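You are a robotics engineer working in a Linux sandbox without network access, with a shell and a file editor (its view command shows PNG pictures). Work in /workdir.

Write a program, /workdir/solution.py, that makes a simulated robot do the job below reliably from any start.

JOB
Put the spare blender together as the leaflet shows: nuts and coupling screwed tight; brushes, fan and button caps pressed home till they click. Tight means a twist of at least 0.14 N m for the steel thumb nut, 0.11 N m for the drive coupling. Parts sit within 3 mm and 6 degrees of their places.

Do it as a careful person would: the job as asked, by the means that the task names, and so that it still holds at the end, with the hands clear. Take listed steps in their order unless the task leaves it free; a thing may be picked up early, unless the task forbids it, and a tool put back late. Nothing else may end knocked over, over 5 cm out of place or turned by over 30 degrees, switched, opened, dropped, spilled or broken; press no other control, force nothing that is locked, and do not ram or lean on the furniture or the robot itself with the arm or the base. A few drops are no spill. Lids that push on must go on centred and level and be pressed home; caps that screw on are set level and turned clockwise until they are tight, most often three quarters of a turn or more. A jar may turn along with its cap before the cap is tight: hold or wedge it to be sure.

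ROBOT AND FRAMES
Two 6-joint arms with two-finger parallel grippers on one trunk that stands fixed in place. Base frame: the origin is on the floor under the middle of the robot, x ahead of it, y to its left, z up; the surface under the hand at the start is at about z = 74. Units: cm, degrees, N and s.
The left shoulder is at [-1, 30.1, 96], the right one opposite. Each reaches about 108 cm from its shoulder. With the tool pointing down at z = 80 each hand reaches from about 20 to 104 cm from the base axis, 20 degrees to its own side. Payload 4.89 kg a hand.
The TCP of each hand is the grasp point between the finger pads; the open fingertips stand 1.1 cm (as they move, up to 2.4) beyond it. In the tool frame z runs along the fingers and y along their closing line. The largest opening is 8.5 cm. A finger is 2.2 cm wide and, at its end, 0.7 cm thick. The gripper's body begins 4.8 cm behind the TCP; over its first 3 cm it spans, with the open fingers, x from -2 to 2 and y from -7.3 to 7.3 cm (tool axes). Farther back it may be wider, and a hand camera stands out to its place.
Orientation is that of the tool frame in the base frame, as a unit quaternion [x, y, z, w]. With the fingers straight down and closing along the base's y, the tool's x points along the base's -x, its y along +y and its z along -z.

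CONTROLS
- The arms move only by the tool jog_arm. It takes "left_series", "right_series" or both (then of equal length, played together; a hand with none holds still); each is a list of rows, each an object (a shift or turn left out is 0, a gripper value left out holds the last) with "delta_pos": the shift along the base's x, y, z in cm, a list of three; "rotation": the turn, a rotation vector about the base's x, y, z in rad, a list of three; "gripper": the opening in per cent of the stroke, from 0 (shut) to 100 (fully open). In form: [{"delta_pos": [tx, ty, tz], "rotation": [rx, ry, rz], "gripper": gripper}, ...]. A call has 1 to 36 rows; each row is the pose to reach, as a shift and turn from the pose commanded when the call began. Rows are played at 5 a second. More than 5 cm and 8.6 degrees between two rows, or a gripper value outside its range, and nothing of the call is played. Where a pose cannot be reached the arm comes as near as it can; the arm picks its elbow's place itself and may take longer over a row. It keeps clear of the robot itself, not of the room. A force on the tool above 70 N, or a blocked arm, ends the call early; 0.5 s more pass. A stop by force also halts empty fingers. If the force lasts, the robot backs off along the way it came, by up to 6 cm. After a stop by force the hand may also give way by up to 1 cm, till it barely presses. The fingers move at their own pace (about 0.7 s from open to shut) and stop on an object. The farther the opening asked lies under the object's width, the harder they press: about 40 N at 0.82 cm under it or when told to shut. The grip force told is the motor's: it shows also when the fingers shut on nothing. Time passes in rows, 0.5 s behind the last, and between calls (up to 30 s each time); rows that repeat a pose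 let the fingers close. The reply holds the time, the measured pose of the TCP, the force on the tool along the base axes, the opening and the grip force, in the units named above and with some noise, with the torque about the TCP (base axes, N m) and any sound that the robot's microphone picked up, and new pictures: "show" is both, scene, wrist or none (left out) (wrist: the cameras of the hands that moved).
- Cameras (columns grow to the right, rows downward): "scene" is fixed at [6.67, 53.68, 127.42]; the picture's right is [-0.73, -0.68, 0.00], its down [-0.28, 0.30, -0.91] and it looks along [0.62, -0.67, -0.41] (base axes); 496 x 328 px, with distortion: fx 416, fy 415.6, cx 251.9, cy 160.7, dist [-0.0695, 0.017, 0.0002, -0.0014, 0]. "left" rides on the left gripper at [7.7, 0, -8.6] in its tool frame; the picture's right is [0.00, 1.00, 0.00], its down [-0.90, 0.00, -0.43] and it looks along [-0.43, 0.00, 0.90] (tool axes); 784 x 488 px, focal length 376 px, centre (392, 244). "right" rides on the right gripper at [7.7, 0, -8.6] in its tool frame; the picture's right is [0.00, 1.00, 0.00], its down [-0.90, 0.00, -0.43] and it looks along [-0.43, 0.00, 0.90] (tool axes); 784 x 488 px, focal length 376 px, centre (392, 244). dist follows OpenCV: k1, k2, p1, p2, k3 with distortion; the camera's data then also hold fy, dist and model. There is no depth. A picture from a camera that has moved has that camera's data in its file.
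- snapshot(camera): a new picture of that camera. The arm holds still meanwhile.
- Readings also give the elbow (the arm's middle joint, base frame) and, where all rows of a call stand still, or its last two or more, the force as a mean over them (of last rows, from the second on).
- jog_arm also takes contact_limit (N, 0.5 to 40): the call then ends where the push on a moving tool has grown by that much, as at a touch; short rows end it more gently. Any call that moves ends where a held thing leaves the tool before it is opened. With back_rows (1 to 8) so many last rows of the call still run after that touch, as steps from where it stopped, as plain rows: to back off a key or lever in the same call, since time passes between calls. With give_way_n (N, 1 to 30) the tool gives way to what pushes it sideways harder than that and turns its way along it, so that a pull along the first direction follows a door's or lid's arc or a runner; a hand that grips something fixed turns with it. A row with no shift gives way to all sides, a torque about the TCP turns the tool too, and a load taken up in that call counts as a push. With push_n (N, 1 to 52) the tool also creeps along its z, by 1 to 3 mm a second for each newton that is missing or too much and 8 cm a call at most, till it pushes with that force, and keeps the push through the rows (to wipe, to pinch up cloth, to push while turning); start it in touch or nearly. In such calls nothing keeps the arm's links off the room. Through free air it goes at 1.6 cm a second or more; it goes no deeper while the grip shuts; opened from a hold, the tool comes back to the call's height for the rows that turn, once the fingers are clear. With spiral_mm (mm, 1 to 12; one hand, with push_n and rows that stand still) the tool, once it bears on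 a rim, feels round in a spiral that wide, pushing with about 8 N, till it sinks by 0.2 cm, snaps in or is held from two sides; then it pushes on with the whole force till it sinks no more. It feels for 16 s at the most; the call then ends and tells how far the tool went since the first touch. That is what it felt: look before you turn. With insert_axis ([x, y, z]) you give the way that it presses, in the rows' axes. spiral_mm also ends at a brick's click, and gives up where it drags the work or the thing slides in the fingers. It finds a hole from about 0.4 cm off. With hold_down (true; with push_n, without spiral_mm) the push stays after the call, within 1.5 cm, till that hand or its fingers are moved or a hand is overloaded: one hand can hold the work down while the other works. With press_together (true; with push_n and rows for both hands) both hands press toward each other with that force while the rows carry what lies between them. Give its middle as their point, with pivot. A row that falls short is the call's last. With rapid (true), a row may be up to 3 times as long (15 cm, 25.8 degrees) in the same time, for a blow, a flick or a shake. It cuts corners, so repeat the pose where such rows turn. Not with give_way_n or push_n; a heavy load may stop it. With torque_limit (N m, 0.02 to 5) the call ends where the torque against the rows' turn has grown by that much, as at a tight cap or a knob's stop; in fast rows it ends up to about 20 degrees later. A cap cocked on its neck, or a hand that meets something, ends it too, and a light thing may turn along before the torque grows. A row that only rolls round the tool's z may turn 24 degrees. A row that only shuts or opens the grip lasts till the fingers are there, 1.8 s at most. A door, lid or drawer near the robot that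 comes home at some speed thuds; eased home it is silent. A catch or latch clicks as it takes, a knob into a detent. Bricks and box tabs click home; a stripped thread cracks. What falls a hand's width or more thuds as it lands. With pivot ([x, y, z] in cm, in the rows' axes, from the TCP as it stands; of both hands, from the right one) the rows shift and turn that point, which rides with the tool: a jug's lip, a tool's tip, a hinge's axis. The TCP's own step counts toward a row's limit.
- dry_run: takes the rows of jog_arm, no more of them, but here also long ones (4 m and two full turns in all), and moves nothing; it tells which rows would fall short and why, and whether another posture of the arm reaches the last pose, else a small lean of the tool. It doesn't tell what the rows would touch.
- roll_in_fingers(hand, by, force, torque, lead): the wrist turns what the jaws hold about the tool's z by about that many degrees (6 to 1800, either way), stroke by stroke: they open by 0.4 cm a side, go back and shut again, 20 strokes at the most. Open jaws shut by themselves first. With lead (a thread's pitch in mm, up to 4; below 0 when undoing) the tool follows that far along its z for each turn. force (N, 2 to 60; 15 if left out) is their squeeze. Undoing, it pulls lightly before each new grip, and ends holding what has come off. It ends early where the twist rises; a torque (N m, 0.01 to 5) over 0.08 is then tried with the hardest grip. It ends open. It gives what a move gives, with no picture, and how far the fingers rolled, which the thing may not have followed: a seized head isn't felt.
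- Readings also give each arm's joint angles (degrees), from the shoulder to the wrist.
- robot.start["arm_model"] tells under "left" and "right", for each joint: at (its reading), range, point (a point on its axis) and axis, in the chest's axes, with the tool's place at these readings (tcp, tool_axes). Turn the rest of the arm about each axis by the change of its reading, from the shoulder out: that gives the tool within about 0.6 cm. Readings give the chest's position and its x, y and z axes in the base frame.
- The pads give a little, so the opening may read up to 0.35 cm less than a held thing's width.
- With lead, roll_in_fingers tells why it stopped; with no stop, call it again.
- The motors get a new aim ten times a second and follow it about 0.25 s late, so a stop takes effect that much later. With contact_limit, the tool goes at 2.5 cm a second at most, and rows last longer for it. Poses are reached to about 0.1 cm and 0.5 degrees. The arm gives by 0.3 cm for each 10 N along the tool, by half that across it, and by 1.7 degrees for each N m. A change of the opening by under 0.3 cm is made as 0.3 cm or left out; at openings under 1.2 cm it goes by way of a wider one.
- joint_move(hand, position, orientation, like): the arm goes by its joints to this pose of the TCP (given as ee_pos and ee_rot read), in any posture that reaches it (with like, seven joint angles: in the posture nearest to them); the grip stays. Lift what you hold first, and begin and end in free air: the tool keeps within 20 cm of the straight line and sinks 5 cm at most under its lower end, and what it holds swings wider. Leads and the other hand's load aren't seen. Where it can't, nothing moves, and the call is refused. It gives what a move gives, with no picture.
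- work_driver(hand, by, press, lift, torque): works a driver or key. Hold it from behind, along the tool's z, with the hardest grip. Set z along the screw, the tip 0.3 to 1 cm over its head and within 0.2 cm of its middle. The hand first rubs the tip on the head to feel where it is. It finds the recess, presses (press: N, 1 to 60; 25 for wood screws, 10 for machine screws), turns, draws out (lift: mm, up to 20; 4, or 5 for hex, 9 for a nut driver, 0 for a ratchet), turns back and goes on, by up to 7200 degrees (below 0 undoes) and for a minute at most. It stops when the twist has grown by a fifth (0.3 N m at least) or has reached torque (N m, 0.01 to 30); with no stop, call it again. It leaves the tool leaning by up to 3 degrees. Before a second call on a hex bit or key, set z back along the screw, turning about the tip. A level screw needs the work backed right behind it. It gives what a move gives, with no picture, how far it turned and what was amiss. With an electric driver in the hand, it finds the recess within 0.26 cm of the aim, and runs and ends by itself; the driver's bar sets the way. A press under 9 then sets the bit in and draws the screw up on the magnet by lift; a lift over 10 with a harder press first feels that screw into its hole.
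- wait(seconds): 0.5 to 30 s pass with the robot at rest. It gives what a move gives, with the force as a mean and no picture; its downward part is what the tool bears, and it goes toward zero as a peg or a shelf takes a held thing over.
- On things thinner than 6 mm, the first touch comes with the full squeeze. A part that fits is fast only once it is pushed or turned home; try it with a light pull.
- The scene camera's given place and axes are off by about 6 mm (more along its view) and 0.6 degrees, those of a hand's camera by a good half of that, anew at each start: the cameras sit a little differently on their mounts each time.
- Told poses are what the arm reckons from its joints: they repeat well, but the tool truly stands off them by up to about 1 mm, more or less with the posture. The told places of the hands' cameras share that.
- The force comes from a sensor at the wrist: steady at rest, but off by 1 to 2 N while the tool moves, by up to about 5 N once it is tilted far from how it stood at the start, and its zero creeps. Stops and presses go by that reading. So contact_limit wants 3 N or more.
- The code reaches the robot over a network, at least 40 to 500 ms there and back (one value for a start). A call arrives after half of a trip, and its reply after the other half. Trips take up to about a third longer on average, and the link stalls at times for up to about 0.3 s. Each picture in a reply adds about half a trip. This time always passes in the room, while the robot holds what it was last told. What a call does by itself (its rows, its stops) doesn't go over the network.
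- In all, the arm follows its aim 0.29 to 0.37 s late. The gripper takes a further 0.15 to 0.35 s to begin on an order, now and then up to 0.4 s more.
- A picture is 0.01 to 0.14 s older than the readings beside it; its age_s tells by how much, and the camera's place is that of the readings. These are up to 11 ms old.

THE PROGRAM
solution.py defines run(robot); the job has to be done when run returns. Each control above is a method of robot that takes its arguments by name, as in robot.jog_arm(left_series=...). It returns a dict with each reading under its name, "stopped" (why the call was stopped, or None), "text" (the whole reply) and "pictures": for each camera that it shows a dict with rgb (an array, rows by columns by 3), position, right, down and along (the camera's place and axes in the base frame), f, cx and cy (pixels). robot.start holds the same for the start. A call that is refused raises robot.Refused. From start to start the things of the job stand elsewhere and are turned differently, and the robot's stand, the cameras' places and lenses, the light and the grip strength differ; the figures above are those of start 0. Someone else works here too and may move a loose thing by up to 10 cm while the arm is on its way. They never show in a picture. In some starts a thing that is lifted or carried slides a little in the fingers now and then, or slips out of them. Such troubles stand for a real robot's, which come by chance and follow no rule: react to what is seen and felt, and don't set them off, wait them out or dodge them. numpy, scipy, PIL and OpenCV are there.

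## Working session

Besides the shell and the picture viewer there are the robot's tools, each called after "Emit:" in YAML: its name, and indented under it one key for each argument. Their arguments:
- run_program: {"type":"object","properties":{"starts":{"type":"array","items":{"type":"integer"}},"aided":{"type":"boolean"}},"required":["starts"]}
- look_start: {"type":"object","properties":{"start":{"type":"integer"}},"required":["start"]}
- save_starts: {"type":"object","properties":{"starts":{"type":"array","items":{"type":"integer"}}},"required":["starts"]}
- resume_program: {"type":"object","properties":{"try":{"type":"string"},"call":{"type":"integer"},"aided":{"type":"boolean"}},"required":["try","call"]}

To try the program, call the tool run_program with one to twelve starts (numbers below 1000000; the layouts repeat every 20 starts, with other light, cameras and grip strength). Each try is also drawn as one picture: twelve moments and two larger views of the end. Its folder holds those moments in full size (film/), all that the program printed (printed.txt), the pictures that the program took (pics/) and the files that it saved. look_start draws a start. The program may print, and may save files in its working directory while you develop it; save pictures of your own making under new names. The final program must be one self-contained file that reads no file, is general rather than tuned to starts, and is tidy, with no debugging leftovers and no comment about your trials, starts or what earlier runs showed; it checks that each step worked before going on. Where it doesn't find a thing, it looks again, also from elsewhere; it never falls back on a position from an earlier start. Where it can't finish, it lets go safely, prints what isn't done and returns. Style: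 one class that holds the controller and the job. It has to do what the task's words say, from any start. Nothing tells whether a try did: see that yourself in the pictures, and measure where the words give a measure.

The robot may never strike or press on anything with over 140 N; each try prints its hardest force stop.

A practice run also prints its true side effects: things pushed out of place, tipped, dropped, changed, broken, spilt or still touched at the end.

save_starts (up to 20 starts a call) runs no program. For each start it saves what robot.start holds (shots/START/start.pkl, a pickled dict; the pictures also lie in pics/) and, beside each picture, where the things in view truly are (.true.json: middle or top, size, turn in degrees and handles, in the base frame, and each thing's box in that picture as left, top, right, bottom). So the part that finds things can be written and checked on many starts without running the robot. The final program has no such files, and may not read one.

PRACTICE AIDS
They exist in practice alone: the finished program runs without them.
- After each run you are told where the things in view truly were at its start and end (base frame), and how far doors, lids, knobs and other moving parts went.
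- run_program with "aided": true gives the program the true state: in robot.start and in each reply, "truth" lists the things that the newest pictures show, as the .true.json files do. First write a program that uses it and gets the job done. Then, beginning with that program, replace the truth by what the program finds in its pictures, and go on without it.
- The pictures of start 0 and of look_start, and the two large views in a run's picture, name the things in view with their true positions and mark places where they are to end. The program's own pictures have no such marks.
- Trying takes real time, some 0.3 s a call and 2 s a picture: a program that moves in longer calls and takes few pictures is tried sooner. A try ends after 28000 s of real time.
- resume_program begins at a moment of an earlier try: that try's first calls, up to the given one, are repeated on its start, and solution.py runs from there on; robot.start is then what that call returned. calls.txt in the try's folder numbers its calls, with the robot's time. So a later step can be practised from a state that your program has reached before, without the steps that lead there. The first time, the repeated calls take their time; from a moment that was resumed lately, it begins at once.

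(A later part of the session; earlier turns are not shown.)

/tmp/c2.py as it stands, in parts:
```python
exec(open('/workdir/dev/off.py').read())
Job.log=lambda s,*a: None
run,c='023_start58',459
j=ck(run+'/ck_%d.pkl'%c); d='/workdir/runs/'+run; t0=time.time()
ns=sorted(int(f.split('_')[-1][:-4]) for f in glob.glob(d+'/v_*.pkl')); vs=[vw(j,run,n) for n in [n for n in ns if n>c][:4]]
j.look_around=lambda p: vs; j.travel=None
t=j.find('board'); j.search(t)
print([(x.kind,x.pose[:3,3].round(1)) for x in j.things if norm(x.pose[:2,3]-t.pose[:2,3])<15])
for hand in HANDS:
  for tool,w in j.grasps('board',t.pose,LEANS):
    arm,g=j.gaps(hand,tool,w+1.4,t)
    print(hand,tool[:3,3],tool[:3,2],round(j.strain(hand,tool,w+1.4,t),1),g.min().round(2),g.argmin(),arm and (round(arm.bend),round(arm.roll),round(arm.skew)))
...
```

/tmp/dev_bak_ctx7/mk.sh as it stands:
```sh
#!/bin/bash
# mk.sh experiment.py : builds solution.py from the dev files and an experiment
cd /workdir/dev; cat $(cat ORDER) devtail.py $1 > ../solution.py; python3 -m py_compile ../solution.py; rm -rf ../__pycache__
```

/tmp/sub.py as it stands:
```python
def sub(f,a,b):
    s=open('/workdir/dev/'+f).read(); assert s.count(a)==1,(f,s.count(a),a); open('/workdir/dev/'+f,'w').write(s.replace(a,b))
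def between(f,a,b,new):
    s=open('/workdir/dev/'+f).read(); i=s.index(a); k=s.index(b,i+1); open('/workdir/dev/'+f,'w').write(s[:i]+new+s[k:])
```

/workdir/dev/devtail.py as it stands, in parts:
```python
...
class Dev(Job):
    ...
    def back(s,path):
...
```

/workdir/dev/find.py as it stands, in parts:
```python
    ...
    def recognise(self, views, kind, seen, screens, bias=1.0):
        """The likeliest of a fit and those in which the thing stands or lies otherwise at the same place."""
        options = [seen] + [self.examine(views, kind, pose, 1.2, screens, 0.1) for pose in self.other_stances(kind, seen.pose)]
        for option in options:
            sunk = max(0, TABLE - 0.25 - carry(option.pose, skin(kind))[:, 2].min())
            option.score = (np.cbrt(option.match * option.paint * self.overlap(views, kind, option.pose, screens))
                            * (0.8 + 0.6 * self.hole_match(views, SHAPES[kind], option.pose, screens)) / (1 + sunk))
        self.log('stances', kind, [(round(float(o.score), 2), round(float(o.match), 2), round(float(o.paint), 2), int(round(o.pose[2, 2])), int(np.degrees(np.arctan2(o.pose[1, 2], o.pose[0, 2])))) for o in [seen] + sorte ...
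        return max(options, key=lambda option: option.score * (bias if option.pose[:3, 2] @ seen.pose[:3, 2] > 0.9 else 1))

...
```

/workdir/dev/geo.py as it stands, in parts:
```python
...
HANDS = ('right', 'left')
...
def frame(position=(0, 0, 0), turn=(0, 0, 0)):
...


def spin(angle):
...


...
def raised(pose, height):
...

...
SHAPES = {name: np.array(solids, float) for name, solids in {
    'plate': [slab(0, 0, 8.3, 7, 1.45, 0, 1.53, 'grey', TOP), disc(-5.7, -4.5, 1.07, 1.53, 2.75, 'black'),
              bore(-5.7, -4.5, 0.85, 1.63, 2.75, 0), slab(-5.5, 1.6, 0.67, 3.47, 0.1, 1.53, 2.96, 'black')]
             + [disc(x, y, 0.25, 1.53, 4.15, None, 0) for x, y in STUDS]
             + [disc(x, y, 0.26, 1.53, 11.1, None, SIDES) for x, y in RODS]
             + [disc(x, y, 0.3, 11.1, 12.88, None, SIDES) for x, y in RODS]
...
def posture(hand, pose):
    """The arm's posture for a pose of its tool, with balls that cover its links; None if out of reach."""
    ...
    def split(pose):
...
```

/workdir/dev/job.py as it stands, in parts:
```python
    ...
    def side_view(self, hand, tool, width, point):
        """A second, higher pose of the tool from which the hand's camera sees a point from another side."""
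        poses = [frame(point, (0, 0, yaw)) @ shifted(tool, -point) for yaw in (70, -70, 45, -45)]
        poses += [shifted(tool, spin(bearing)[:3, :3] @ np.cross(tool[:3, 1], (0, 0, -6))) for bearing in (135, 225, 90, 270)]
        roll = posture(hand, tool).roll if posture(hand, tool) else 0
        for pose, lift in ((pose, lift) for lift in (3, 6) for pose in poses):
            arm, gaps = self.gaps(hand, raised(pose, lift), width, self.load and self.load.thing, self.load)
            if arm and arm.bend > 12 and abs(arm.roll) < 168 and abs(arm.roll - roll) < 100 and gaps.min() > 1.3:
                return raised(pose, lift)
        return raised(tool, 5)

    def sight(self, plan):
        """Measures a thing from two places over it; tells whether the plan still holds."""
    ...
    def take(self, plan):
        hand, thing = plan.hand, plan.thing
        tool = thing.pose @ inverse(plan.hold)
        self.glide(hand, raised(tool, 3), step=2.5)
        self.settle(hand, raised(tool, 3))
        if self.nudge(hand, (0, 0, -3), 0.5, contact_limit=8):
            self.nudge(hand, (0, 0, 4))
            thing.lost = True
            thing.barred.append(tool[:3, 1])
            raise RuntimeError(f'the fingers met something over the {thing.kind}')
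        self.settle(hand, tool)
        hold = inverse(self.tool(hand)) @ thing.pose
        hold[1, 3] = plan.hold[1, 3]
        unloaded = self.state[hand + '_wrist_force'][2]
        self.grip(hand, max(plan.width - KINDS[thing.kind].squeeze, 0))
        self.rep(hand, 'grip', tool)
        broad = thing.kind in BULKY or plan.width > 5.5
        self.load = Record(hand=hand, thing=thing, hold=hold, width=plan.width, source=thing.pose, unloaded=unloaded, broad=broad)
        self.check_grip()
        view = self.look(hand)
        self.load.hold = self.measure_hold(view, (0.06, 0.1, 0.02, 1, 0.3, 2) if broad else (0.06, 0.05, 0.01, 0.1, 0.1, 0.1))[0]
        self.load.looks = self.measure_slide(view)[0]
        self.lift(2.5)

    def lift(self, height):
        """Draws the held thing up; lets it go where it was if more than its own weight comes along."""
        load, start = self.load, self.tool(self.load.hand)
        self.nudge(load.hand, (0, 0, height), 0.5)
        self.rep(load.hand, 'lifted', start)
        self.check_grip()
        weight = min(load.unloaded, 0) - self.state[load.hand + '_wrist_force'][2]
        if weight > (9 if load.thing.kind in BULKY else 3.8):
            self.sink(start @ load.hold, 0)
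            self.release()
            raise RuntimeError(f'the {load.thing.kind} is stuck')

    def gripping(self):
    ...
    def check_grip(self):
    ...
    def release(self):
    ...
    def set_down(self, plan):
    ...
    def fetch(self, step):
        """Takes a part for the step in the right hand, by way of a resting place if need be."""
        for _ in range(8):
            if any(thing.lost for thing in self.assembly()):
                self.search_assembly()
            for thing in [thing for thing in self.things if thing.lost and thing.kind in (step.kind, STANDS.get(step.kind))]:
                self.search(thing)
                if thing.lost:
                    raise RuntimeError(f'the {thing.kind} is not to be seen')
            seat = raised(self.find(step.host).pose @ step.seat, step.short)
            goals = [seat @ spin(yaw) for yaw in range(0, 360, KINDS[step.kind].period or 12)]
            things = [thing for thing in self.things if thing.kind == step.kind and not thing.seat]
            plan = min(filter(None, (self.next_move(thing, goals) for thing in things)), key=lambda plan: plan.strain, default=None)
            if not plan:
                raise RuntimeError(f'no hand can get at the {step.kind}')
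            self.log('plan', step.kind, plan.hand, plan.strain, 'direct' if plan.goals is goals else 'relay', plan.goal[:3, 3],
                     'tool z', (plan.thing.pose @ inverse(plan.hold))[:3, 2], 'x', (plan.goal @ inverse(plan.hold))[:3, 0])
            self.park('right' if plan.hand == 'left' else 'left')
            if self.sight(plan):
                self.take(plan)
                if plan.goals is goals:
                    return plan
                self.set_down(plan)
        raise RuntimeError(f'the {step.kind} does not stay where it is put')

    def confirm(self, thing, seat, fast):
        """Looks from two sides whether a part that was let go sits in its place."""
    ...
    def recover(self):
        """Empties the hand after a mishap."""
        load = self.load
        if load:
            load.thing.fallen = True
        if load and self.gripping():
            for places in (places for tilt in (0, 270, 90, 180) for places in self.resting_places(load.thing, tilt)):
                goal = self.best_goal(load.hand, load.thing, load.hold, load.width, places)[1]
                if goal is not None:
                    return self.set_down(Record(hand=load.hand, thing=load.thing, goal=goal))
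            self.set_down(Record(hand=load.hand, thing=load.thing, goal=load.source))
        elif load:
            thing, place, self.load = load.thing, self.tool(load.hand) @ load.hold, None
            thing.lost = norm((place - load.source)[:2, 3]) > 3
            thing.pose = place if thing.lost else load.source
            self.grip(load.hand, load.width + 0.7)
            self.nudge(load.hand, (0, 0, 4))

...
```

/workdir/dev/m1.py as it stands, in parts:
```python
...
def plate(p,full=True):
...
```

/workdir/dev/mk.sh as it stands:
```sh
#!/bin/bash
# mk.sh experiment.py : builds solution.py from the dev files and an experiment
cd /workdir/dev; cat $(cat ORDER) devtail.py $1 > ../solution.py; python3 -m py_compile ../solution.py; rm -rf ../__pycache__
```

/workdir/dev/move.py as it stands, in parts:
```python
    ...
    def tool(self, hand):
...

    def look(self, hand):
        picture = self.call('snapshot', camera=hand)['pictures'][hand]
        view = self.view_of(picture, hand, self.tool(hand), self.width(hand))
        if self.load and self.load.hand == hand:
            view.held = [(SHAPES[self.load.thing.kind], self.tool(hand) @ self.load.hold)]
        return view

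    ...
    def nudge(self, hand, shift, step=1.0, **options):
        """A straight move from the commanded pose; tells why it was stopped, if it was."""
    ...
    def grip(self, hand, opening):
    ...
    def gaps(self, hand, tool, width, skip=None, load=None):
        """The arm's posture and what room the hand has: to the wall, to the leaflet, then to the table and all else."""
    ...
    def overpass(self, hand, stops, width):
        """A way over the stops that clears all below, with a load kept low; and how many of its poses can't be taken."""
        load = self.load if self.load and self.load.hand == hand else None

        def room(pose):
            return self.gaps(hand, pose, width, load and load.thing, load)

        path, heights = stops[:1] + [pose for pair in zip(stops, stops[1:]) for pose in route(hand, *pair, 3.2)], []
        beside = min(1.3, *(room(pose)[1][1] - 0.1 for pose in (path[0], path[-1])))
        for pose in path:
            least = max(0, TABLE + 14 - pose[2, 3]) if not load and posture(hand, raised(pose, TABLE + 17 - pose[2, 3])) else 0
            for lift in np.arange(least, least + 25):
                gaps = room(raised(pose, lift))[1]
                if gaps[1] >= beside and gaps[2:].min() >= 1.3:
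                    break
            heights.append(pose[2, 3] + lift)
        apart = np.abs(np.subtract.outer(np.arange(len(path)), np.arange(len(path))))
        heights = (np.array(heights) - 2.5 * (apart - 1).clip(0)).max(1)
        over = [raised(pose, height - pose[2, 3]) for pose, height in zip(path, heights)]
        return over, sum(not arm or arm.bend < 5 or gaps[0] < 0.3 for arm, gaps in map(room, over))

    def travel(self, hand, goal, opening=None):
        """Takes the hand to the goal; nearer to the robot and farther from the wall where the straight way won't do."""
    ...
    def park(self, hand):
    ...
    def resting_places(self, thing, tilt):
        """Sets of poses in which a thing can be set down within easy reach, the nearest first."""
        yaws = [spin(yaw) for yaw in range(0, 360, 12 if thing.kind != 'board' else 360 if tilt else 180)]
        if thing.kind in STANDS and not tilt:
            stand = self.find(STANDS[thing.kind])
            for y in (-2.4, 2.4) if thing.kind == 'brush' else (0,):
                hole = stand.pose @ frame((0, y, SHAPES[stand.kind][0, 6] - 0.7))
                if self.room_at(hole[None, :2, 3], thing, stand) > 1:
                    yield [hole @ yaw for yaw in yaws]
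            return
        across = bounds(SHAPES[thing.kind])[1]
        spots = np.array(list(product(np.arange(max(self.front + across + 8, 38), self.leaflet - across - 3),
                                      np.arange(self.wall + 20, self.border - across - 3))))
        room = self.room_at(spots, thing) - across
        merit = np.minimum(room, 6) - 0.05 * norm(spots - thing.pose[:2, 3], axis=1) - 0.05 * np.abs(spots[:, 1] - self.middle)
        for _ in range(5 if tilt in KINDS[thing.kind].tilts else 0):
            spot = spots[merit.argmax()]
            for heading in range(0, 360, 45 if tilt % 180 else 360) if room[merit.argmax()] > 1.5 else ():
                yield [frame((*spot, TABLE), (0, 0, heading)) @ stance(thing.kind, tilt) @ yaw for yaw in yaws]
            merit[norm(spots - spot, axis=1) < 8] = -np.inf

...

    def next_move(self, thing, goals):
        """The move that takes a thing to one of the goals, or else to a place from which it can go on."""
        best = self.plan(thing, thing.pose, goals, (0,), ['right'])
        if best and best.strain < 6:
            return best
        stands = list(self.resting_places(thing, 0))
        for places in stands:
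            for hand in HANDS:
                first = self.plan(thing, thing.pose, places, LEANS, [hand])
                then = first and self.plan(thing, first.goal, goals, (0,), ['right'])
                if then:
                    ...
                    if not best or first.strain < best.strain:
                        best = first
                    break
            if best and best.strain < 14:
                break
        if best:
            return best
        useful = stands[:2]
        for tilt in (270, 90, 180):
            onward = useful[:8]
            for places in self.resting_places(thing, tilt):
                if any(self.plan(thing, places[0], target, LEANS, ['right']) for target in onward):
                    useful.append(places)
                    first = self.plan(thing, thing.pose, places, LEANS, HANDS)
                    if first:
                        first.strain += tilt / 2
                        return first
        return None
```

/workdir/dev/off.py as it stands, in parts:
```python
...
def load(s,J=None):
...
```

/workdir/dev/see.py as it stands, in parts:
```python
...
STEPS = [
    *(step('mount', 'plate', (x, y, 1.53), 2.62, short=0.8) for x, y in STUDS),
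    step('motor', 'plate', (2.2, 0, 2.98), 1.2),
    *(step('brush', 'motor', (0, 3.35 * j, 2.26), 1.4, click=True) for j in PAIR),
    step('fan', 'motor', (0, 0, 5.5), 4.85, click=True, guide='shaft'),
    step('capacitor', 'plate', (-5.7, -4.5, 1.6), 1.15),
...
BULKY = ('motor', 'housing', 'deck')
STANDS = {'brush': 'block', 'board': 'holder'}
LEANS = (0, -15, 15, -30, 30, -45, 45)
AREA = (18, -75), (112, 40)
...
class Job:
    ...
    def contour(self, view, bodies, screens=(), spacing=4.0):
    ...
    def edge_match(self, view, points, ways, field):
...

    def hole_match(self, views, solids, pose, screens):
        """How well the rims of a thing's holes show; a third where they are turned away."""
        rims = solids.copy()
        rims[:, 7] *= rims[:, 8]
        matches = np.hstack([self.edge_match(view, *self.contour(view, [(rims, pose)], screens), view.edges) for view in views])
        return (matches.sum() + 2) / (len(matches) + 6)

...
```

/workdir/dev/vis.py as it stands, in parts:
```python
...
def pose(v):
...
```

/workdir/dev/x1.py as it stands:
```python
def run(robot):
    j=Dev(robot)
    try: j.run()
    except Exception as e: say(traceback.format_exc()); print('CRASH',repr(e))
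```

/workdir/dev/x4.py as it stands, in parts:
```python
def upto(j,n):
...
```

View /workdir/view/a.png

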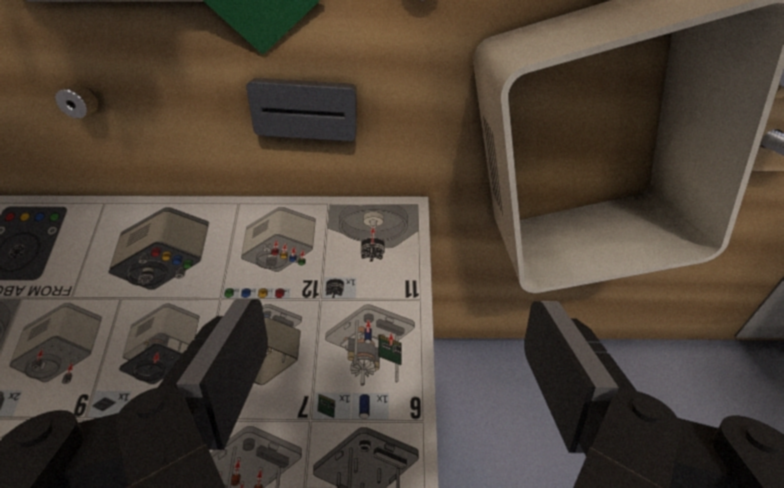

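```bash
cd /workdir; cat > /tmp/e4.py <<'EOF'
exec(open('/tmp/sub.py').read())
sub('move.py',"range(0, 360, 12 if thing.kind != 'board' else 360 if tilt else 180)]","range(0, 360, 360 if thing.kind == 'board' else 12)]")
sub('move.py',"""        for tilt in (270, 90, 180):
            onward = useful[:8]
""","""        for tilt in (90, 180):
            onward = useful[:8]
""")
sub('move.py',"""    def next_move(self, thing, goals):
        \"\"\"The move that takes a thing to one of the goals, or else to a place from which it can go on.\"\"\"
""",'''    def board_move(self, board, goals):
        """The next move of the board. Where it lies flat, the left hand is to hand it over: that move has no goals."""
        if abs(board.pose[2, 2]) > 0.9:
            return self.plan(board, board.pose, goals, (0,), ['right']) or self.plan(board, board.pose, goals, LEANS, ['right'])
        plan = self.plan(board, board.pose, [board.pose], (0,), ['left'])
        if plan:
            plan.goals = None
        for places in () if plan else self.resting_places(board, 270 if board.pose[2, 0] > 0 else 90):
            if not plan and self.plan(board, places[0], places, (0,), ['left']):
                plan = self.plan(board, board.pose, places, LEANS, HANDS)
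        return plan

    def next_move(self, thing, goals):
        """The move that takes a thing to one of the goals, or else to a place from which it can go on."""
        if thing.kind == 'board':
            return self.board_move(thing, goals)
''')
sub('move.py',"""    def look(self, hand):""","""    def load_of(self, hand):
        return self.load if self.load and self.load.hand == hand else None

    def look(self, hand):""")
sub('move.py',"""        if self.load and self.load.hand == hand:
            view.held""","""        if self.load_of(hand):
            view.held""")
sub('move.py',"load = self.load if self.load and self.load.hand == hand else None\n\n        def room","load = self.load_of(hand)\n\n        def room")
sub('job.py',"""        roll = posture(hand, tool).roll if posture(hand, tool) else 0
""","""        roll, load = posture(hand, tool).roll if posture(hand, tool) else 0, self.load_of(hand)
""")
sub('job.py',"self.gaps(hand, raised(pose, lift), width, self.load and self.load.thing, self.load)","self.gaps(hand, raised(pose, lift), width, load and load.thing, load)")
between('job.py',"        broad = thing.kind in BULKY or","        view = self.look(hand)",'''        broad, giver = thing.kind in BULKY or plan.width > 5.5, self.load
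        self.load = Record(hand=hand, thing=thing, hold=hold, width=plan.width, source=giver.source if giver else thing.pose,
                           unloaded=unloaded, broad=broad)
        if giver:
            self.relieve(giver)
        self.check_grip()
''')
sub('job.py',"""    def lift(self, height):""",'''    def relieve(self, giver):
        """Takes the giving hand away, if the other one has got the thing."""
        if not self.gripping():
            self.load = giver
            raise RuntimeError(f'the {giver.thing.kind} was not handed over')
        self.grip(giver.hand, giver.width + 1.4)
        self.nudge(giver.hand, -8 * self.tool(giver.hand)[:3, 2], 2)
        self.park(giver.hand)

    def hand_over(self, board, goals):
        """Holds the board upright with the left hand, from which the right one takes it by its faces."""
        for _ in range(4):
            hold = self.load.hold
            self.park('right')
            self.travel('left', frame((62, 0, 97), (0, 0, -45 if hold[2, 0] > 0 else 135)) @ inverse(hold))
            self.check_grip()
            board.pose, board.fallen = self.tool('left') @ hold, True
            plan = self.plan(board, board.pose, goals, (0,), ['right'])
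            if plan and self.sight(plan):
                self.take(plan)
                return plan
            self.load.hold = inverse(self.tool('left')) @ board.pose
        raise RuntimeError('the board was not handed over')

    def lift(self, height):''')
sub('job.py',"""                    return plan
                self.set_down(plan)
""","""                    return plan
                if not plan.goals:
                    return self.hand_over(plan.thing, goals)
                self.set_down(plan)
""")
sub('job.py',"""            load.thing.fallen = True
""","""            load.thing.fallen = True
            self.park('right' if load.hand == 'left' else 'left')
""")
sub('job.py',"""        self.release()
        plan.thing.pose = plan.goal
""","""        self.release()
        plan.thing.pose, plan.thing.lost = plan.goal, False
""")
EOF
python3 /tmp/e4.py; dev/mk.sh x1.py; cat >> /tmp/c2.py <<'EOF'
goals=[j.plate.pose@STEPS[9].seat]
p=j.next_move(t,goals); print(p.hand,p.strain,p.goals, p.hold)
for flip in (0,180):
  hold=p.hold@frame((0,0,2.75),(flip,0,0))@frame((0,0,-2.75))
  up=frame((62, 0, 97), (0, 0, -45 if hold[2, 0] > 0 else 135)); tool=up@inverse(hold); a=posture('left',tool); print(tool,a.bend,a.roll,a.skew,a.balls)
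  q=j.plan(t,up,goals,(0,),['right']); a=posture('right',up@inverse(q.hold)); print(q.strain,a.bend,a.roll,a.balls)
EOF
python3 /tmp/c2.py | tail -48; grep -n "def search" -A26 dev/job.py | head -30
```

```text
left [71.12 -8.35 77.28] [ 0.3  0.3 -0.9] inf -0.63 9 (60, -110, -25)
left [70.53 -8.81 77.55] [ 0.3  0.3 -0.9] inf -0.69 9 (60, -110, -25)
left [73.39 -6.59 76.23] [-0.75 -0.51 -0.42] inf 0.0 0 None
left [73.98 -6.13 75.96] [-0.75 -0.51 -0.42] inf 0.0 0 None
270 [([49.0, -11.0], None), ([48.0, -9.0], None), ([46.0, -8.0], None), ([44.0, -9.0], None), ([43.0, -11.0], None), ([44.0, -13.0], None), ([46.0, -14.0], None), ([48.0, -13.0], None), ([55.0, -2.0], None), ([54.0, -0.0], None), ([52.0, 0.0], None), ([50.0, -0.0], None), ([49.0, -2.0], None), ([50.0, -4.0], None), ([52.0, -5.0], None), ([54.0, -4.0], None), ([41.0, -15.0], None), ([40.0, -13.0], None), ([38.0, -12.0], None), ([36.0, -13.0], None), ([35.0, -15.0], None), ([36.0, -17.0], None), ([38.0, -18.0], None), ([40.0, -17.0], None), ([78.0, -32.0], None), ([77.0, -30.0], None), ([75.0, -30.0], None), ([73.0, -30.0], None), ([72.0, -32.0], None), ([73.0, -34.0], None), ([75.0, -35.0], None), ([77.0, -34.0], None), ([47.0, -3.0], None), ([46.0, -1.0], None), ([44.0, -0.0], None), ([42.0, -1.0], None), ([41.0, -3.0], None), ([42.0, -5.0], None), ([44.0, -6.0], None), ([46.0, -5.0], None)]
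90 [([43.0, -11.0], None), ([44.0, -13.0], None), ([46.0, -14.0], None), ([48.0, -13.0], None), ([49.0, -11.0], None), ([48.0, -9.0], None), ([46.0, -8.0], None), ([44.0, -9.0], None), ([49.0, -2.0], None), ([50.0, -4.0], None), ([52.0, -5.0], None), ([54.0, -4.0], None), ([55.0, -2.0], None), ([54.0, -0.0], None), ([52.0, 0.0], None), ([50.0, -0.0], None), ([35.0, -15.0], None), ([36.0, -17.0], None), ([38.0, -18.0], None), ([40.0, -17.0], None), ([41.0, -15.0], None), ([40.0, -13.0], None), ([38.0, -12.0], None), ([36.0, -13.0], None), ([72.0, -32.0], None), ([73.0, -34.0], None), ([75.0, -35.0], None), ([77.0, -34.0], None), ([78.0, -32.0], None), ([77.0, -30.0], None), ([75.0, -30.0], None), ([73.0, -30.0], None), ([41.0, -3.0], None), ([42.0, -5.0], None), ([44.0, -6.0], None), ([46.0, -5.0], None), ([47.0, -3.0], None), ([46.0, -1.0], None), ([44.0, -0.0], None), ([42.0, -1.0], None)]
left 10.286912868835795 None [[ 0.   -0.   -1.    2.75]
 [-0.   -1.    0.    0.  ]
 [-1.   -0.   -0.    1.24]
 [ 0.    0.    0.    1.  ]]
[[-0.    0.71  0.71 61.12]
 [ 0.    0.71 -0.71  0.88]
 [-1.    0.   -0.   99.75]
 [ 0.    0.    0.    1.  ]] 116.02993814667529 -9.928584540582542e-15 30.061715156791365 [[ 34.07  32.75 126.59   6.  ]
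 [ 42.97  31.41 102.03   4.2 ]
 [ 47.75  32.    89.75   4.3 ]
 [ 45.74  24.46  89.75   4.3 ]
 [ 44.01  17.99  87.95   4.3 ]
 [ 44.01  17.99  94.75   4.3 ]
 [ 42.74  19.26  99.75   4.3 ]
 [ 47.54  14.46  99.75   4.  ]]
3.0139391525837915 71.12686630147412 -19.1662680937967 [[ 23.27 -31.75 133.49   6.  ]
 [ 46.92 -21.41 129.31   4.2 ]
 [ 59.32 -17.41 127.21   4.3 ]
 [ 55.92 -10.39 127.21   4.3 ]
 [ 51.38  -5.14 127.21   4.3 ]
 [ 57.5   -2.18 127.21   4.3 ]
 [ 62.     0.   129.01   4.3 ]
 [ 62.     0.   122.21   4.  ]]
[[-0.   -0.71  0.71 61.12]
 [ 0.   -0.71 -0.71  0.88]
 [ 1.   -0.    0.   99.75]
 [ 0.    0.    0.    1.  ]] 116.02993814667529 -180.0 30.061715156791387 [[ 34.07  32.75 126.59   6.  ]
 [ 42.97  31.41 102.03   4.2 ]
 [ 47.75  32.    89.75   4.3 ]
 [ 45.74  24.46  89.75   4.3 ]
 [ 44.01  17.99  87.95   4.3 ]
 [ 44.01  17.99  94.75   4.3 ]
 [ 42.74  19.26  99.75   4.3 ]
 [ 47.54  14.46  99.75   4.  ]]
3.0139391525837915 71.12686630147412 -19.1662680937967 [[ 23.27 -31.75 133.49   6.  ]
 [ 46.92 -21.41 129.31   4.2 ]
 [ 59.32 -17.41 127.21   4.3 ]
 [ 55.92 -10.39 127.21   4.3 ]
 [ 51.38  -5.14 127.21   4.3 ]
 [ 57.5   -2.18 127.21   4.3 ]
 [ 62.     0.   129.01   4.3 ]
 [ 62.     0.   122.21   4.  ]]
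71:    def search(self, thing):
72-        """Finds a thing that was moved or has fallen: first near its last place, then on the whole table."""
73-        last, deck, small = thing.pose[:2, 3], self.find('deck'), bounds(SHAPES[thing.kind])[2] < 3
74-        hosts = [host for host in [deck, self.find('block')] + [self.plate] * (not deck.seat) if small and not host.lost]
75-        for wide in (False, True):
76-            if wide:
77-                self.travel('right', pointing((50, -35, 104)))
78-            views = self.scan_table() if wide else self.look_around(last)
79-            for host in [None] + [host for host in hosts if wide or norm(host.pose[:2, 3] - last) < 16] if views else ():
80-                floor, middle = (host.pose[2, 3] + SHAPES[host.kind][0, 6], host.pose[:2, 3]) if host else (TABLE, last)
81-                chart = self.chart(views, *(AREA if wide and not host else (middle - 17, middle + 17)), floor)
82-                anywhere = not host and (thing.kind == 'board' or wide and not thing.sure)
83-                allowed = self.on_table(chart) if anywhere else self.may_lie(chart, host)
84-                for kind, place in self.decoys:
85-                    allowed &= (np.hypot(chart.x - place[0], chart.y - place[1]) > 1.5) | (kind != thing.kind)
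86-                found = [self.recognise(self.best_views(views, thing.kind, seen.pose, self.bodies(), 3), thing.kind, seen, self.bodies())
87-                         for seen in self.seek(views, chart, thing.kind, KINDS[thing.kind].tilts, 1, allowed, host)[:3]]
88-                self.log('search', thing.kind, wide, host and host.kind, [(round(f.score, 2), carry(f.pose, bounds(SHAPES[thing.kind])[0]), f.pose[2, 2].round()) for f in found])
89-                best = max(found, key=lambda seen: seen.score, default=None)
90-                if best and best.score > 0.45:
91-                    thing.pose, thing.lost, thing.sure, thing.fallen = best.pose, False, False, True
92-                    if thing.kind == 'board' and abs(best.pose[2, 2]) > 0.9:
93-                        self.find_holder(views, best.pose)
94-                    return
95-
96:    def search_assembly(self):
97-        """Finds the plate with all that is on it after it was moved."""
98-        group = self.assembly()
99-        top = next(thing for kind in ('deck', 'housing', 'plate') for thing in group if thing.kind == kind)
100-        views, middle = self.look_around(top.pose[:2, 3]), top.pose[:2, 3]
```

```bash
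cd /workdir; python3 -c "
import pickle,glob
d=pickle.load(open(sorted(glob.glob('shots/*/start.pkl'))[0],'rb'))
m=d['arm_model']['left']
print(type(m), m if not isinstance(m,dict) else {k:v for k,v in m.items()})" | cut -c1-1500
```

```text
<class 'dict'> {'at': [30.39, 24.4, 0.0, 78.37, 102.77, 90.02, 30.42], 'range': [[-170.0, 170.0], [-95.0, 112.0], [0.0, 0.0], [2.0, 164.0], [-66.0, 273.0], [-170.0, 170.0], [-175.0, 175.0]], 'point': [[6.0, 42.0, 0.0], [-0.98, 30.1, 0.0], [-0.98, 30.1, 0.0], [20.79, 32.51, 38.7], [53.77, 13.17, 30.04], [47.35, 2.22, 30.04], [55.97, -2.84, 20.04]], 'axis': [[0.0, 0.0, -1.0], [0.5059, 0.8626, 0.0], [0.0, 0.0, 0.0], [0.5059, 0.8626, 0.0], [-0.5059, -0.8626, 0.0], [0.8626, -0.5059, 0.0], [-0.0001, -0.0003, 1.0]], 'slides': [False, False, False, False, False, False, False], 'tcp': [55.98, -2.83, 5.83], 'tool_axes': [[-1.0, -0.0005, -0.0001], [-0.0005, 1.0, 0.0003], [0.0001, 0.0003, -1.0]]}
```

```bash
cd /workdir; cat > /tmp/e5.py <<'EOF'
exec(open('/tmp/sub.py').read())
sub('job.py',"self.travel('left', frame((62, 0, 97), (0, 0, -45 if hold[2, 0] > 0 else 135)) @ inverse(hold))",
"self.travel('left', HANDOVER @ spin(180 * (hold[2, 0] < 0)) @ inverse(hold))")
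sub('see.py',"LEANS = (","HANDOVER = frame((62, 0, 101), (0, 0, -45)) @ frame(turn=(12, 0, 0))\nLEANS = (")
EOF
python3 /tmp/e5.py; cat dev/x3.py dev/x4.py dev/x5.py | head -50
cat > dev/x7.py <<'EOF'
def run(robot):
    S=int(os.getcwd().split('start')[-1].split('_')[0]) if 'start' in os.getcwd() else 0
    j=Dev(robot); j.back(CK); upto(j,UPTO)
CK='023_start58/ck_459.pkl'; UPTO=10
EOF
dev/mk.sh x7.py; sed -n 455,462p runs/023_start58/calls.txt | cut -c1-150
```

```text
def run(robot):
    j=Dev(robot); j.back('015_*/ck_560.pkl'); h='right'; step=STEPS[15]
    host=j.find('deck'); up=j.tool(h)
    v=j.look(h); j.travel(h,j.side_view(h,up,3)); v2=j.look(h)
    seat=host.pose@step.seat; tip=raised(seat,step.entry)
    screens=[(SHAPES['coupling'],up@j.load.hold)]
    body=[(SHAPES['shaft'],np.eye(4))]
    for vs in ([v],[v2],[v,v2]):
        r=j.fit(vs,body,j.sweep(v,body,tip,.4),(.3,.3,.1,.1,.1,.1))
        j.log('tip',r.pose[:3,3]-tip[:3,3],r.match,r.count,r.spread[:3]*10)
    j.show('tip',v,[(SHAPES['shaft'],r.pose)],3); j.show('tip2',v2,[(SHAPES['shaft'],r.pose)],3)
    goal=shifted(j.goal,[*(r.pose[:2,3]-j.goal[:2,3]),0]); goal[2,3]=seat[2,3]
    tool=goal@inverse(j.load.hold); j.log(goal[:3,3],tool[:3,3])
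    j.travel(h,up); j.glide(h,raised(tool,2)); j.settle(h,raised(tool,2)); left=j.sink(tool,.3)
    j.keep(goal=goal)
    if left>1.0:
        j.jog(h,np.zeros((3,3)),push_n=8,spiral_mm=4,insert_axis=[0,0,-1]); j.rep(h,'spiral',tool)
    r=j.jog(h,np.zeros((4,3)),push_n=8); j.rep(h,'push',tool)
    j.show('on',j.look(h),[],3)
    j.keep(goal=goal)
    for k in range(14):
        r=j.call('roll_in_fingers',hand=h,by=360,force=15,torque=.15,lead=1.0); j.rep(h,'roll %.0f'%j.state[h+'_joint angles'][-1],tool)
        if r['stopped']: break
    t=j.load.thing; j.release(5)
    j.show('after',j.look(h),[],3)
def upto(j,n):
    while j.k<n:
        print('#### step',j.k,STEPS[j.k].kind)
        j.complete(STEPS[j.k]); j.k+=1; j.keep()
def run(robot):
    j=Dev(robot); j.back('011_*/ck_371.pkl')
    upto(j,20)
    print(list(j.state))
def run(robot):
    j=Dev(robot); j.back('017_*/ck_383.pkl'); h='right'
    j.nudge(h,(0,0,12),3)
    j.glide(h,pointing((66,-25,104),90))
    j.glide('left',pointing((40,0,108)))
    for k,(p,yaw,lean) in enumerate([((56,-25,96),0,-50),((54,-16,84),0,15),((54,-13,84),0,-15),((52,-16,84),-90,15)]):
        if k==1: j.nudge('left',(-6,0,0),3); j.glide(h,pointing((66,-42,108),90))
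        j.glide('left',pointing(p,yaw,lean)); v=j.look('left'); j.show('v',v,[],2)
455 740.8 s jog_arm
456 744.5 s jog_arm
457 744.7 s snapshot
458 748.7 s jog_arm
459 748.8 s snapshot
460 753.3 s jog_arm
461 753.5 s snapshot
462 756.2 s jog_arm
```

Emit:
resume_program:
  try: "023_start58"
  call: 459
  aided: true

```text
start 58: the program ran to its end; ended at 897 s after 74 calls; force stops 0; side effects: none; picture: runs/024_start58/film.png
truly, at the start (base frame, cm): rubber mount middle [54.5, -1.3, 74.7], turned -52.0 degrees; rubber mount middle [45.7, 0.9, 74.7], turned -123.0 degrees; rubber mount middle [47.4, -14.4, 74.7], turned 180.0 degrees; rubber mount middle [69.0, -6.4, 74.7], turned 147.0 degrees; blender motor middle [72.1, -31.3, 79.1], turned 80.0 degrees; circuit board middle [78.8, -5.9, 77.0], turned -94.0 degrees; capacitor middle [73.6, -6.8, 75.6], turned -59.0 degrees; blender housing middle [81.1, 15.3, 78.6], turned 106.0 degrees; blender deck middle [82.1, -49.4, 75.1], turned -81.0 degrees; shaft seal middle [71.0, 2.8, 74.4], turned 163.0 degrees; carbon brush middle [83.6, 3.3, 74.7], turned -113.0 degrees; carbon brush middle [39.4, -8.4, 74.7], turned -176.0 degrees; cooling fan middle [80.0, -15.2, 74.7], turned -111.0 degrees; steel thumb nut middle [55.8, -46.7, 75.0], turned -154.0 degrees; steel thumb nut middle [78.7, -22.9, 75.0], turned -130.0 degrees; drive coupling middle [46.4, -21.9, 75.0], turned 133.0 degrees
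truly, at the end (base frame, cm): rubber mount middle [63.5, -19.7, 76.3], turned -112.0 degrees; rubber mount middle [63.5, -14.3, 76.3], turned 83.0 degrees; rubber mount middle [68.9, -14.3, 76.3], turned -155.0 degrees; blender motor middle [66.3, -16.9, 82.1], turned 90.0 degrees; circuit board middle [57.9, -15.4, 78.5], turned -90.0 degrees; capacitor middle [58.3, -21.5, 77.2], turned -71.0 degrees; blender housing middle [81.1, 15.3, 78.6], turned 106.0 degrees; blender deck middle [82.1, -49.4, 75.1], turned -81.0 degrees; shaft seal middle [71.0, 2.8, 74.4], turned 163.0 degrees; carbon brush middle [66.3, -20.3, 80.8], turned -163.0 degrees; carbon brush middle [66.3, -13.6, 80.8], turned 59.0 degrees; cooling fan middle [66.3, -16.9, 83.3], turned -112.0 degrees; steel thumb nut middle [55.8, -46.7, 75.0], turned -154.0 degrees; steel thumb nut middle [78.7, -22.9, 75.0], turned -130.0 degrees; drive coupling middle [46.4, -21.9, 75.0], turned 133.0 degrees; green button cap middle [56.5, -27.7, 74.6], turned -24.0 degrees
done
```

```bash
cd /workdir; cut -c1-230 runs/024_start58/log.txt
sed -i "s#CK=.*#CK='023_start40/ck_380.pkl'; UPTO=10#" dev/x7.py; dev/mk.sh x7.py
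```

```text
== checkpoint 459 t 748.8 cpu 1
#### step 9 board
== checkpoint 459 t 748.8 cpu 1
stances board [(0.86, 0.89, 0.81, 0, 37), (0.86, 0.87, 0.82, 0, -142), (0.77, 0.69, 0.73, 0, 37), (0.74, 0.65, 0.69, 0, -142), (0.7, 0.55, 0.75, 0, -56), (0.62, 0.42, 0.67, 0, 123)]
stances board [(0.75, 0.68, 0.7, 0, -142), (0.87, 0.88, 0.82, 0, 37), (0.86, 0.87, 0.82, 0, -142), (0.77, 0.69, 0.73, 0, 37), (0.7, 0.55, 0.75, 0, -57), (0.62, 0.42, 0.67, 0, 123)]
stances board [(0.33, 0.52, 0.2, 1, 178), (0.35, 0.58, 0.17, -1, -1), (0.21, 0.47, 0.05, 1, 173), (0.19, 0.46, 0.05, -1, -3)]
search board False None [(np.float64(0.86), array([71.79, -7.7 , 75.25]), np.float64(0.0)), (np.float64(0.87), array([71.79, -7.7 , 75.26]), np.float64(-0.0)), (np.float64(0.35), array([ 72.14, -16.64,  76.95]), np.float64(-1.0))]
   TRUTH [([71.7, -7.8, 74.8], 70, -54.0)]
plan board left 10.26 relay [69.74 -9.27 76.22] tool z [-0.31 -0.16 -0.94] x [-0.74 -0.57  0.35] #467 t 761
seen board [69.87 -9.38 76.4 ] [ 0.13 -0.11  0.19] [-0.1  -0.07  0.09] match 0.90 paint 0.81 spread [0.1  0.12 0.52]
stances board [(0.89, 0.9, 0.84, 0, 37), (0.89, 0.9, 0.84, 0, -142), (0.76, 0.66, 0.74, 0, -142), (0.76, 0.66, 0.73, 0, 37), (0.75, 0.57, 0.81, 0, -54), (0.75, 0.59, 0.79, 0, 126)]
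seen board [69.83 -9.37 76.34] [ 0.09 -0.09  0.13] [-0.06  0.13  0.05] match 0.90 paint 0.84 spread [0.08 0.09 0.34]
   grip #479 p [ 0.05 -0.01 -0.  ] F [0.3 0.6 1. ] T [-0.12, -0.04, 0.0] w 6.0 g 41.2
held 1 board [ 0.06 -0.05  0.  ] [ 0.49 -0.04 -0.23] match 0.85 146
held 4 board [ 0.04 -0.   -0.05] [0.09 0.3  0.04] match 0.85 146
   lifted #481 p [-0.03  0.    2.47] F [-0.1  0.2 -1. ] T [-0.06, 0.02, -0.05] w 6.0 g 41.9
seen board [ 62.01   0.04 101.04] [0.02 0.07 0.04] [ 1.05  0.53 -0.53] match 0.54 paint 0.33 spread [0.2  0.33 0.65]
stances board [(0.4, 0.58, 0.32, 1, -131), (0.48, 0.72, 0.44, -1, 48), (0.41, 0.6, 0.34, 1, -131), (0.38, 0.61, 0.3, -1, 48)]
seen board [ 61.27  -0.89 106.53] [-0.72 -0.87  5.53] [-0.02  0.02  0.03] match 0.72 paint 0.44 spread [0.07 0.08 0.15]
seen board [ 62.01   0.1  101.07] [-0.03  0.07  0.02] [0.58 0.43 0.5 ] match 0.71 paint 0.51 spread [0.2  0.3  0.63]
stances board [(0.5, 0.73, 0.47, 1, -131), (0.45, 0.59, 0.45, 1, -131), (0.44, 0.62, 0.43, -1, 48), (0.37, 0.46, 0.32, -1, 48)]
seen board [ 62.04   0.02 101.19] [-0.   -0.    0.14] [-0.02  0.05  0.04] match 0.73 paint 0.47 spread [0.09 0.1  0.17]
   grip #507 p [0.04 0.01 0.03] F [-0.7  1.4 -0.6] T [-0.07, 0.02, 0.0] w 0.19 g 44.4
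held 1 board [ 0.09 -0.   -0.02] [-0.03  0.    0.04] match 0.86 151
held 4 board [ 0.01 -0.    0.03] [-0.02  0.    0.03] match 0.86 151
   lifted #512 p [-0.04  0.    2.46] F [ 0.2  0.9 -1.2] T [-0.09, 0.02, -0.02] w 0.19 g 44.0
held 4 board [-0.    0.01 -0.02] [0.04 0.01 0.05] match 0.81 151
held 12 board [ 0.37  0.01 -0.83] [ 0.05 -0.    0.05] match 0.78 149
group [ 0.02  0.06 -0.04] [0.2  0.14 0.13] match 0.66 665
host plate [-0.   -0.    0.    0.01  0.01 -0.02] match 0.74 251 spread [0.1  0.1  0.21]
== checkpoint 514 t 867.5 cpu 9
   #522 jog_arm stopped in row 11: touch
   down #522 p [-0.    0.01  0.16] F [ 1.   0.4 -0.2] T [-0.06, 0.12, 0.02] w 0.19 g 44.3
   #523 jog_arm stopped in row 3: touch
   down #523 p [0.02 0.01 0.16] F [ 0.6  0.1 -0.5] T [-0.02, 0.07, 0.01] w 0.19 g 43.8
   push 8 #524 p [0.05 0.01 0.16] F [-1.1 -0.7 10.5] T [-0.38, 0.23, 0.1] w 0.19 g 45.2
   push 16 #525 p [0.05 0.02 0.15] F [-1.5  1.1 14.9] T [-0.36, 0.13, 0.07] w 0.19 g 44.7
placed board [ 0.06 -0.05  0.01] [-0.05 -0.17 -0.08] match [0.73 0.73 0.73] 205 paint 0.43
   TRUTH [([57.9, -15.4, 78.5], 3, -90.0)]
```

View /workdir/runs/024_start58/film.png

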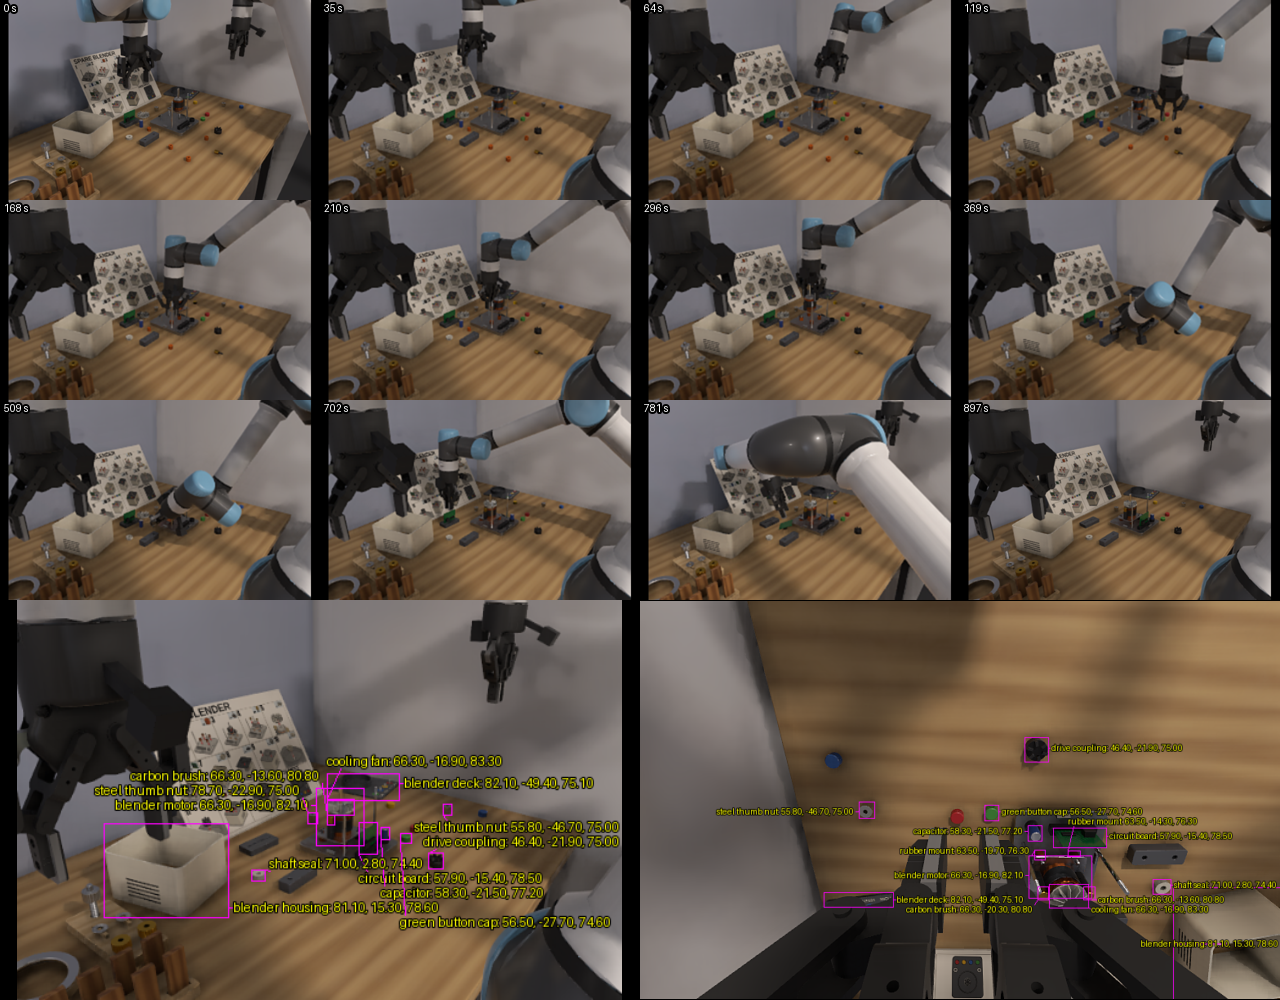

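```bash
cd /workdir; ls runs/024_start58/*.jpg | tr '\n' ' '; python3 - <<'EOF'
import cv2,glob,numpy as np
fs=sorted(glob.glob('/workdir/runs/024_start58/*_seen.jpg'))[2:6]
im=[cv2.resize(cv2.imread(f),(784,488),interpolation=cv2.INTER_AREA) for f in fs]
cv2.imwrite('/workdir/view/a.png',np.vstack([np.hstack(im[:2]),np.hstack(im[2:])]))
EOF
```

```text
runs/024_start58/470_seen.jpg runs/024_start58/472_seen.jpg runs/024_start58/480_held1.jpg runs/024_start58/480_held4.jpg runs/024_start58/484_seen.jpg runs/024_start58/486_seen.jpg runs/024_start58/490_seen.jpg runs/024_start58/492_seen.jpg runs/024_start58/511_held1.jpg runs/024_start58/511_held4.jpg runs/024_start58/514_held12.jpg runs/024_start58/514_held4.jpg runs/024_start58/514_host.jpg runs/024_start58/532_placed.jpg runs/024_start58/532_placed2.jpg 
```

View /workdir/view/a.png

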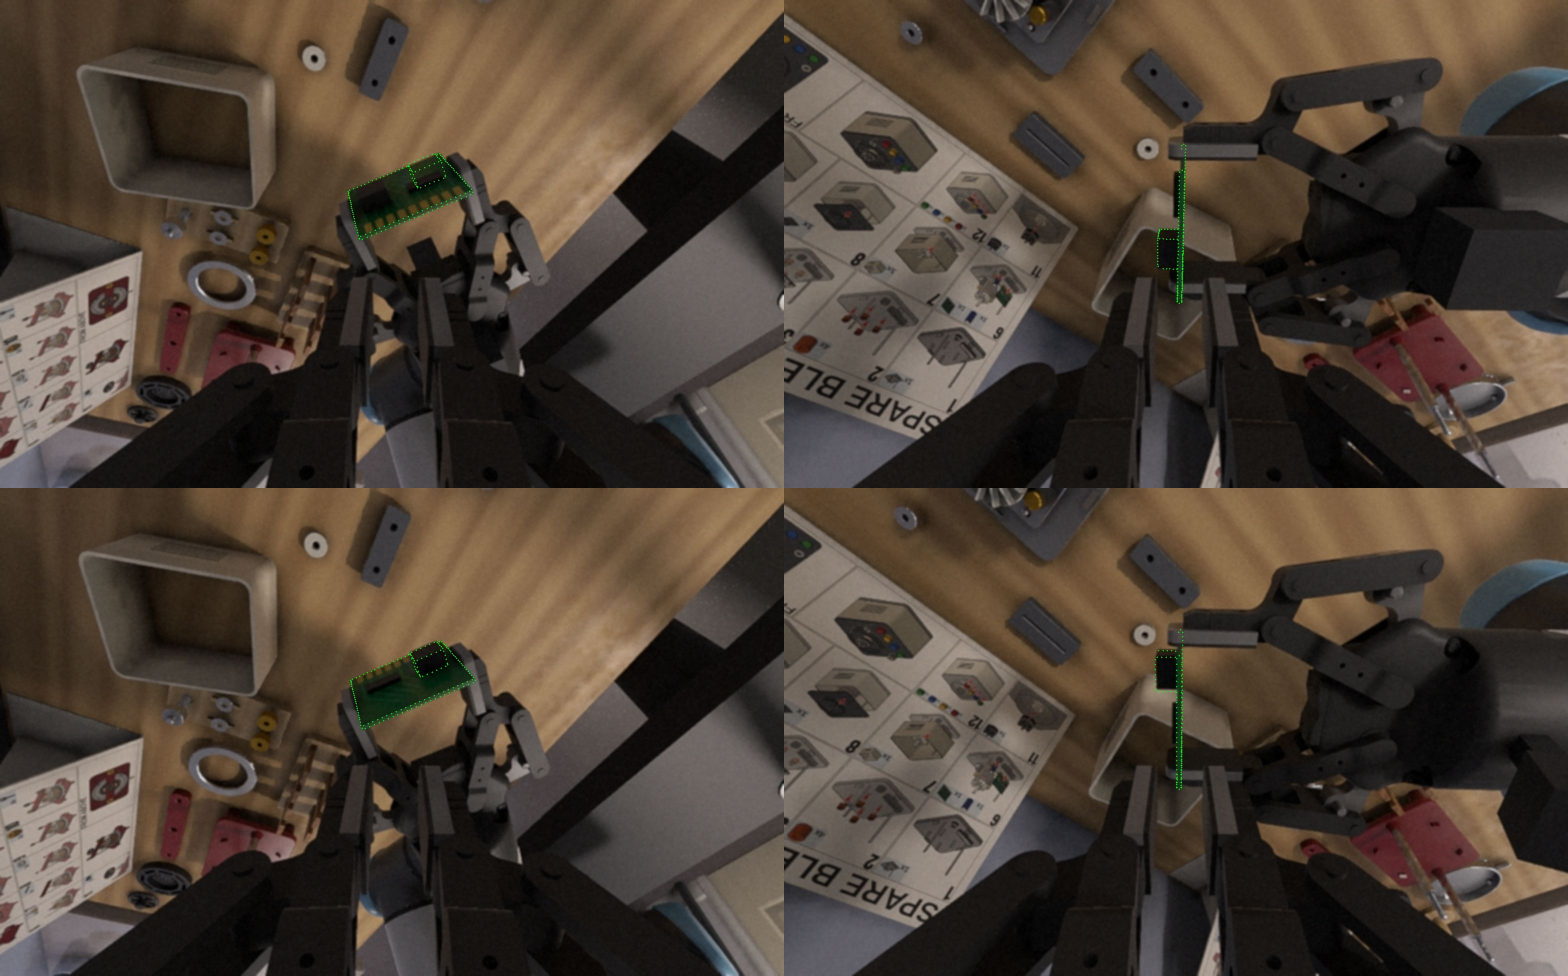

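```bash
cd /workdir; cat > /tmp/e6.py <<'EOF'
exec(open('/tmp/sub.py').read())
between('see.py',"    def hole_match(","        matches = np.hstack([self.edge_match(view, *self.contour(view, [(rims",'''    def mark_match(self, views, kind, pose, screens):
        """How well the rims of a thing's holes or the board's black block show; a third where they are turned away."""
        rims = SHAPES[kind].copy()
        rims[:, 7] *= (0, 1, 0) if kind == 'board' else rims[:, 8]
''')
sub('find.py',"self.hole_match(views, SHAPES[kind], option.pose, screens)","self.mark_match(views, kind, option.pose, screens)")
EOF
python3 /tmp/e6.py; dev/mk.sh x7.py
```

```text
(no output)
```

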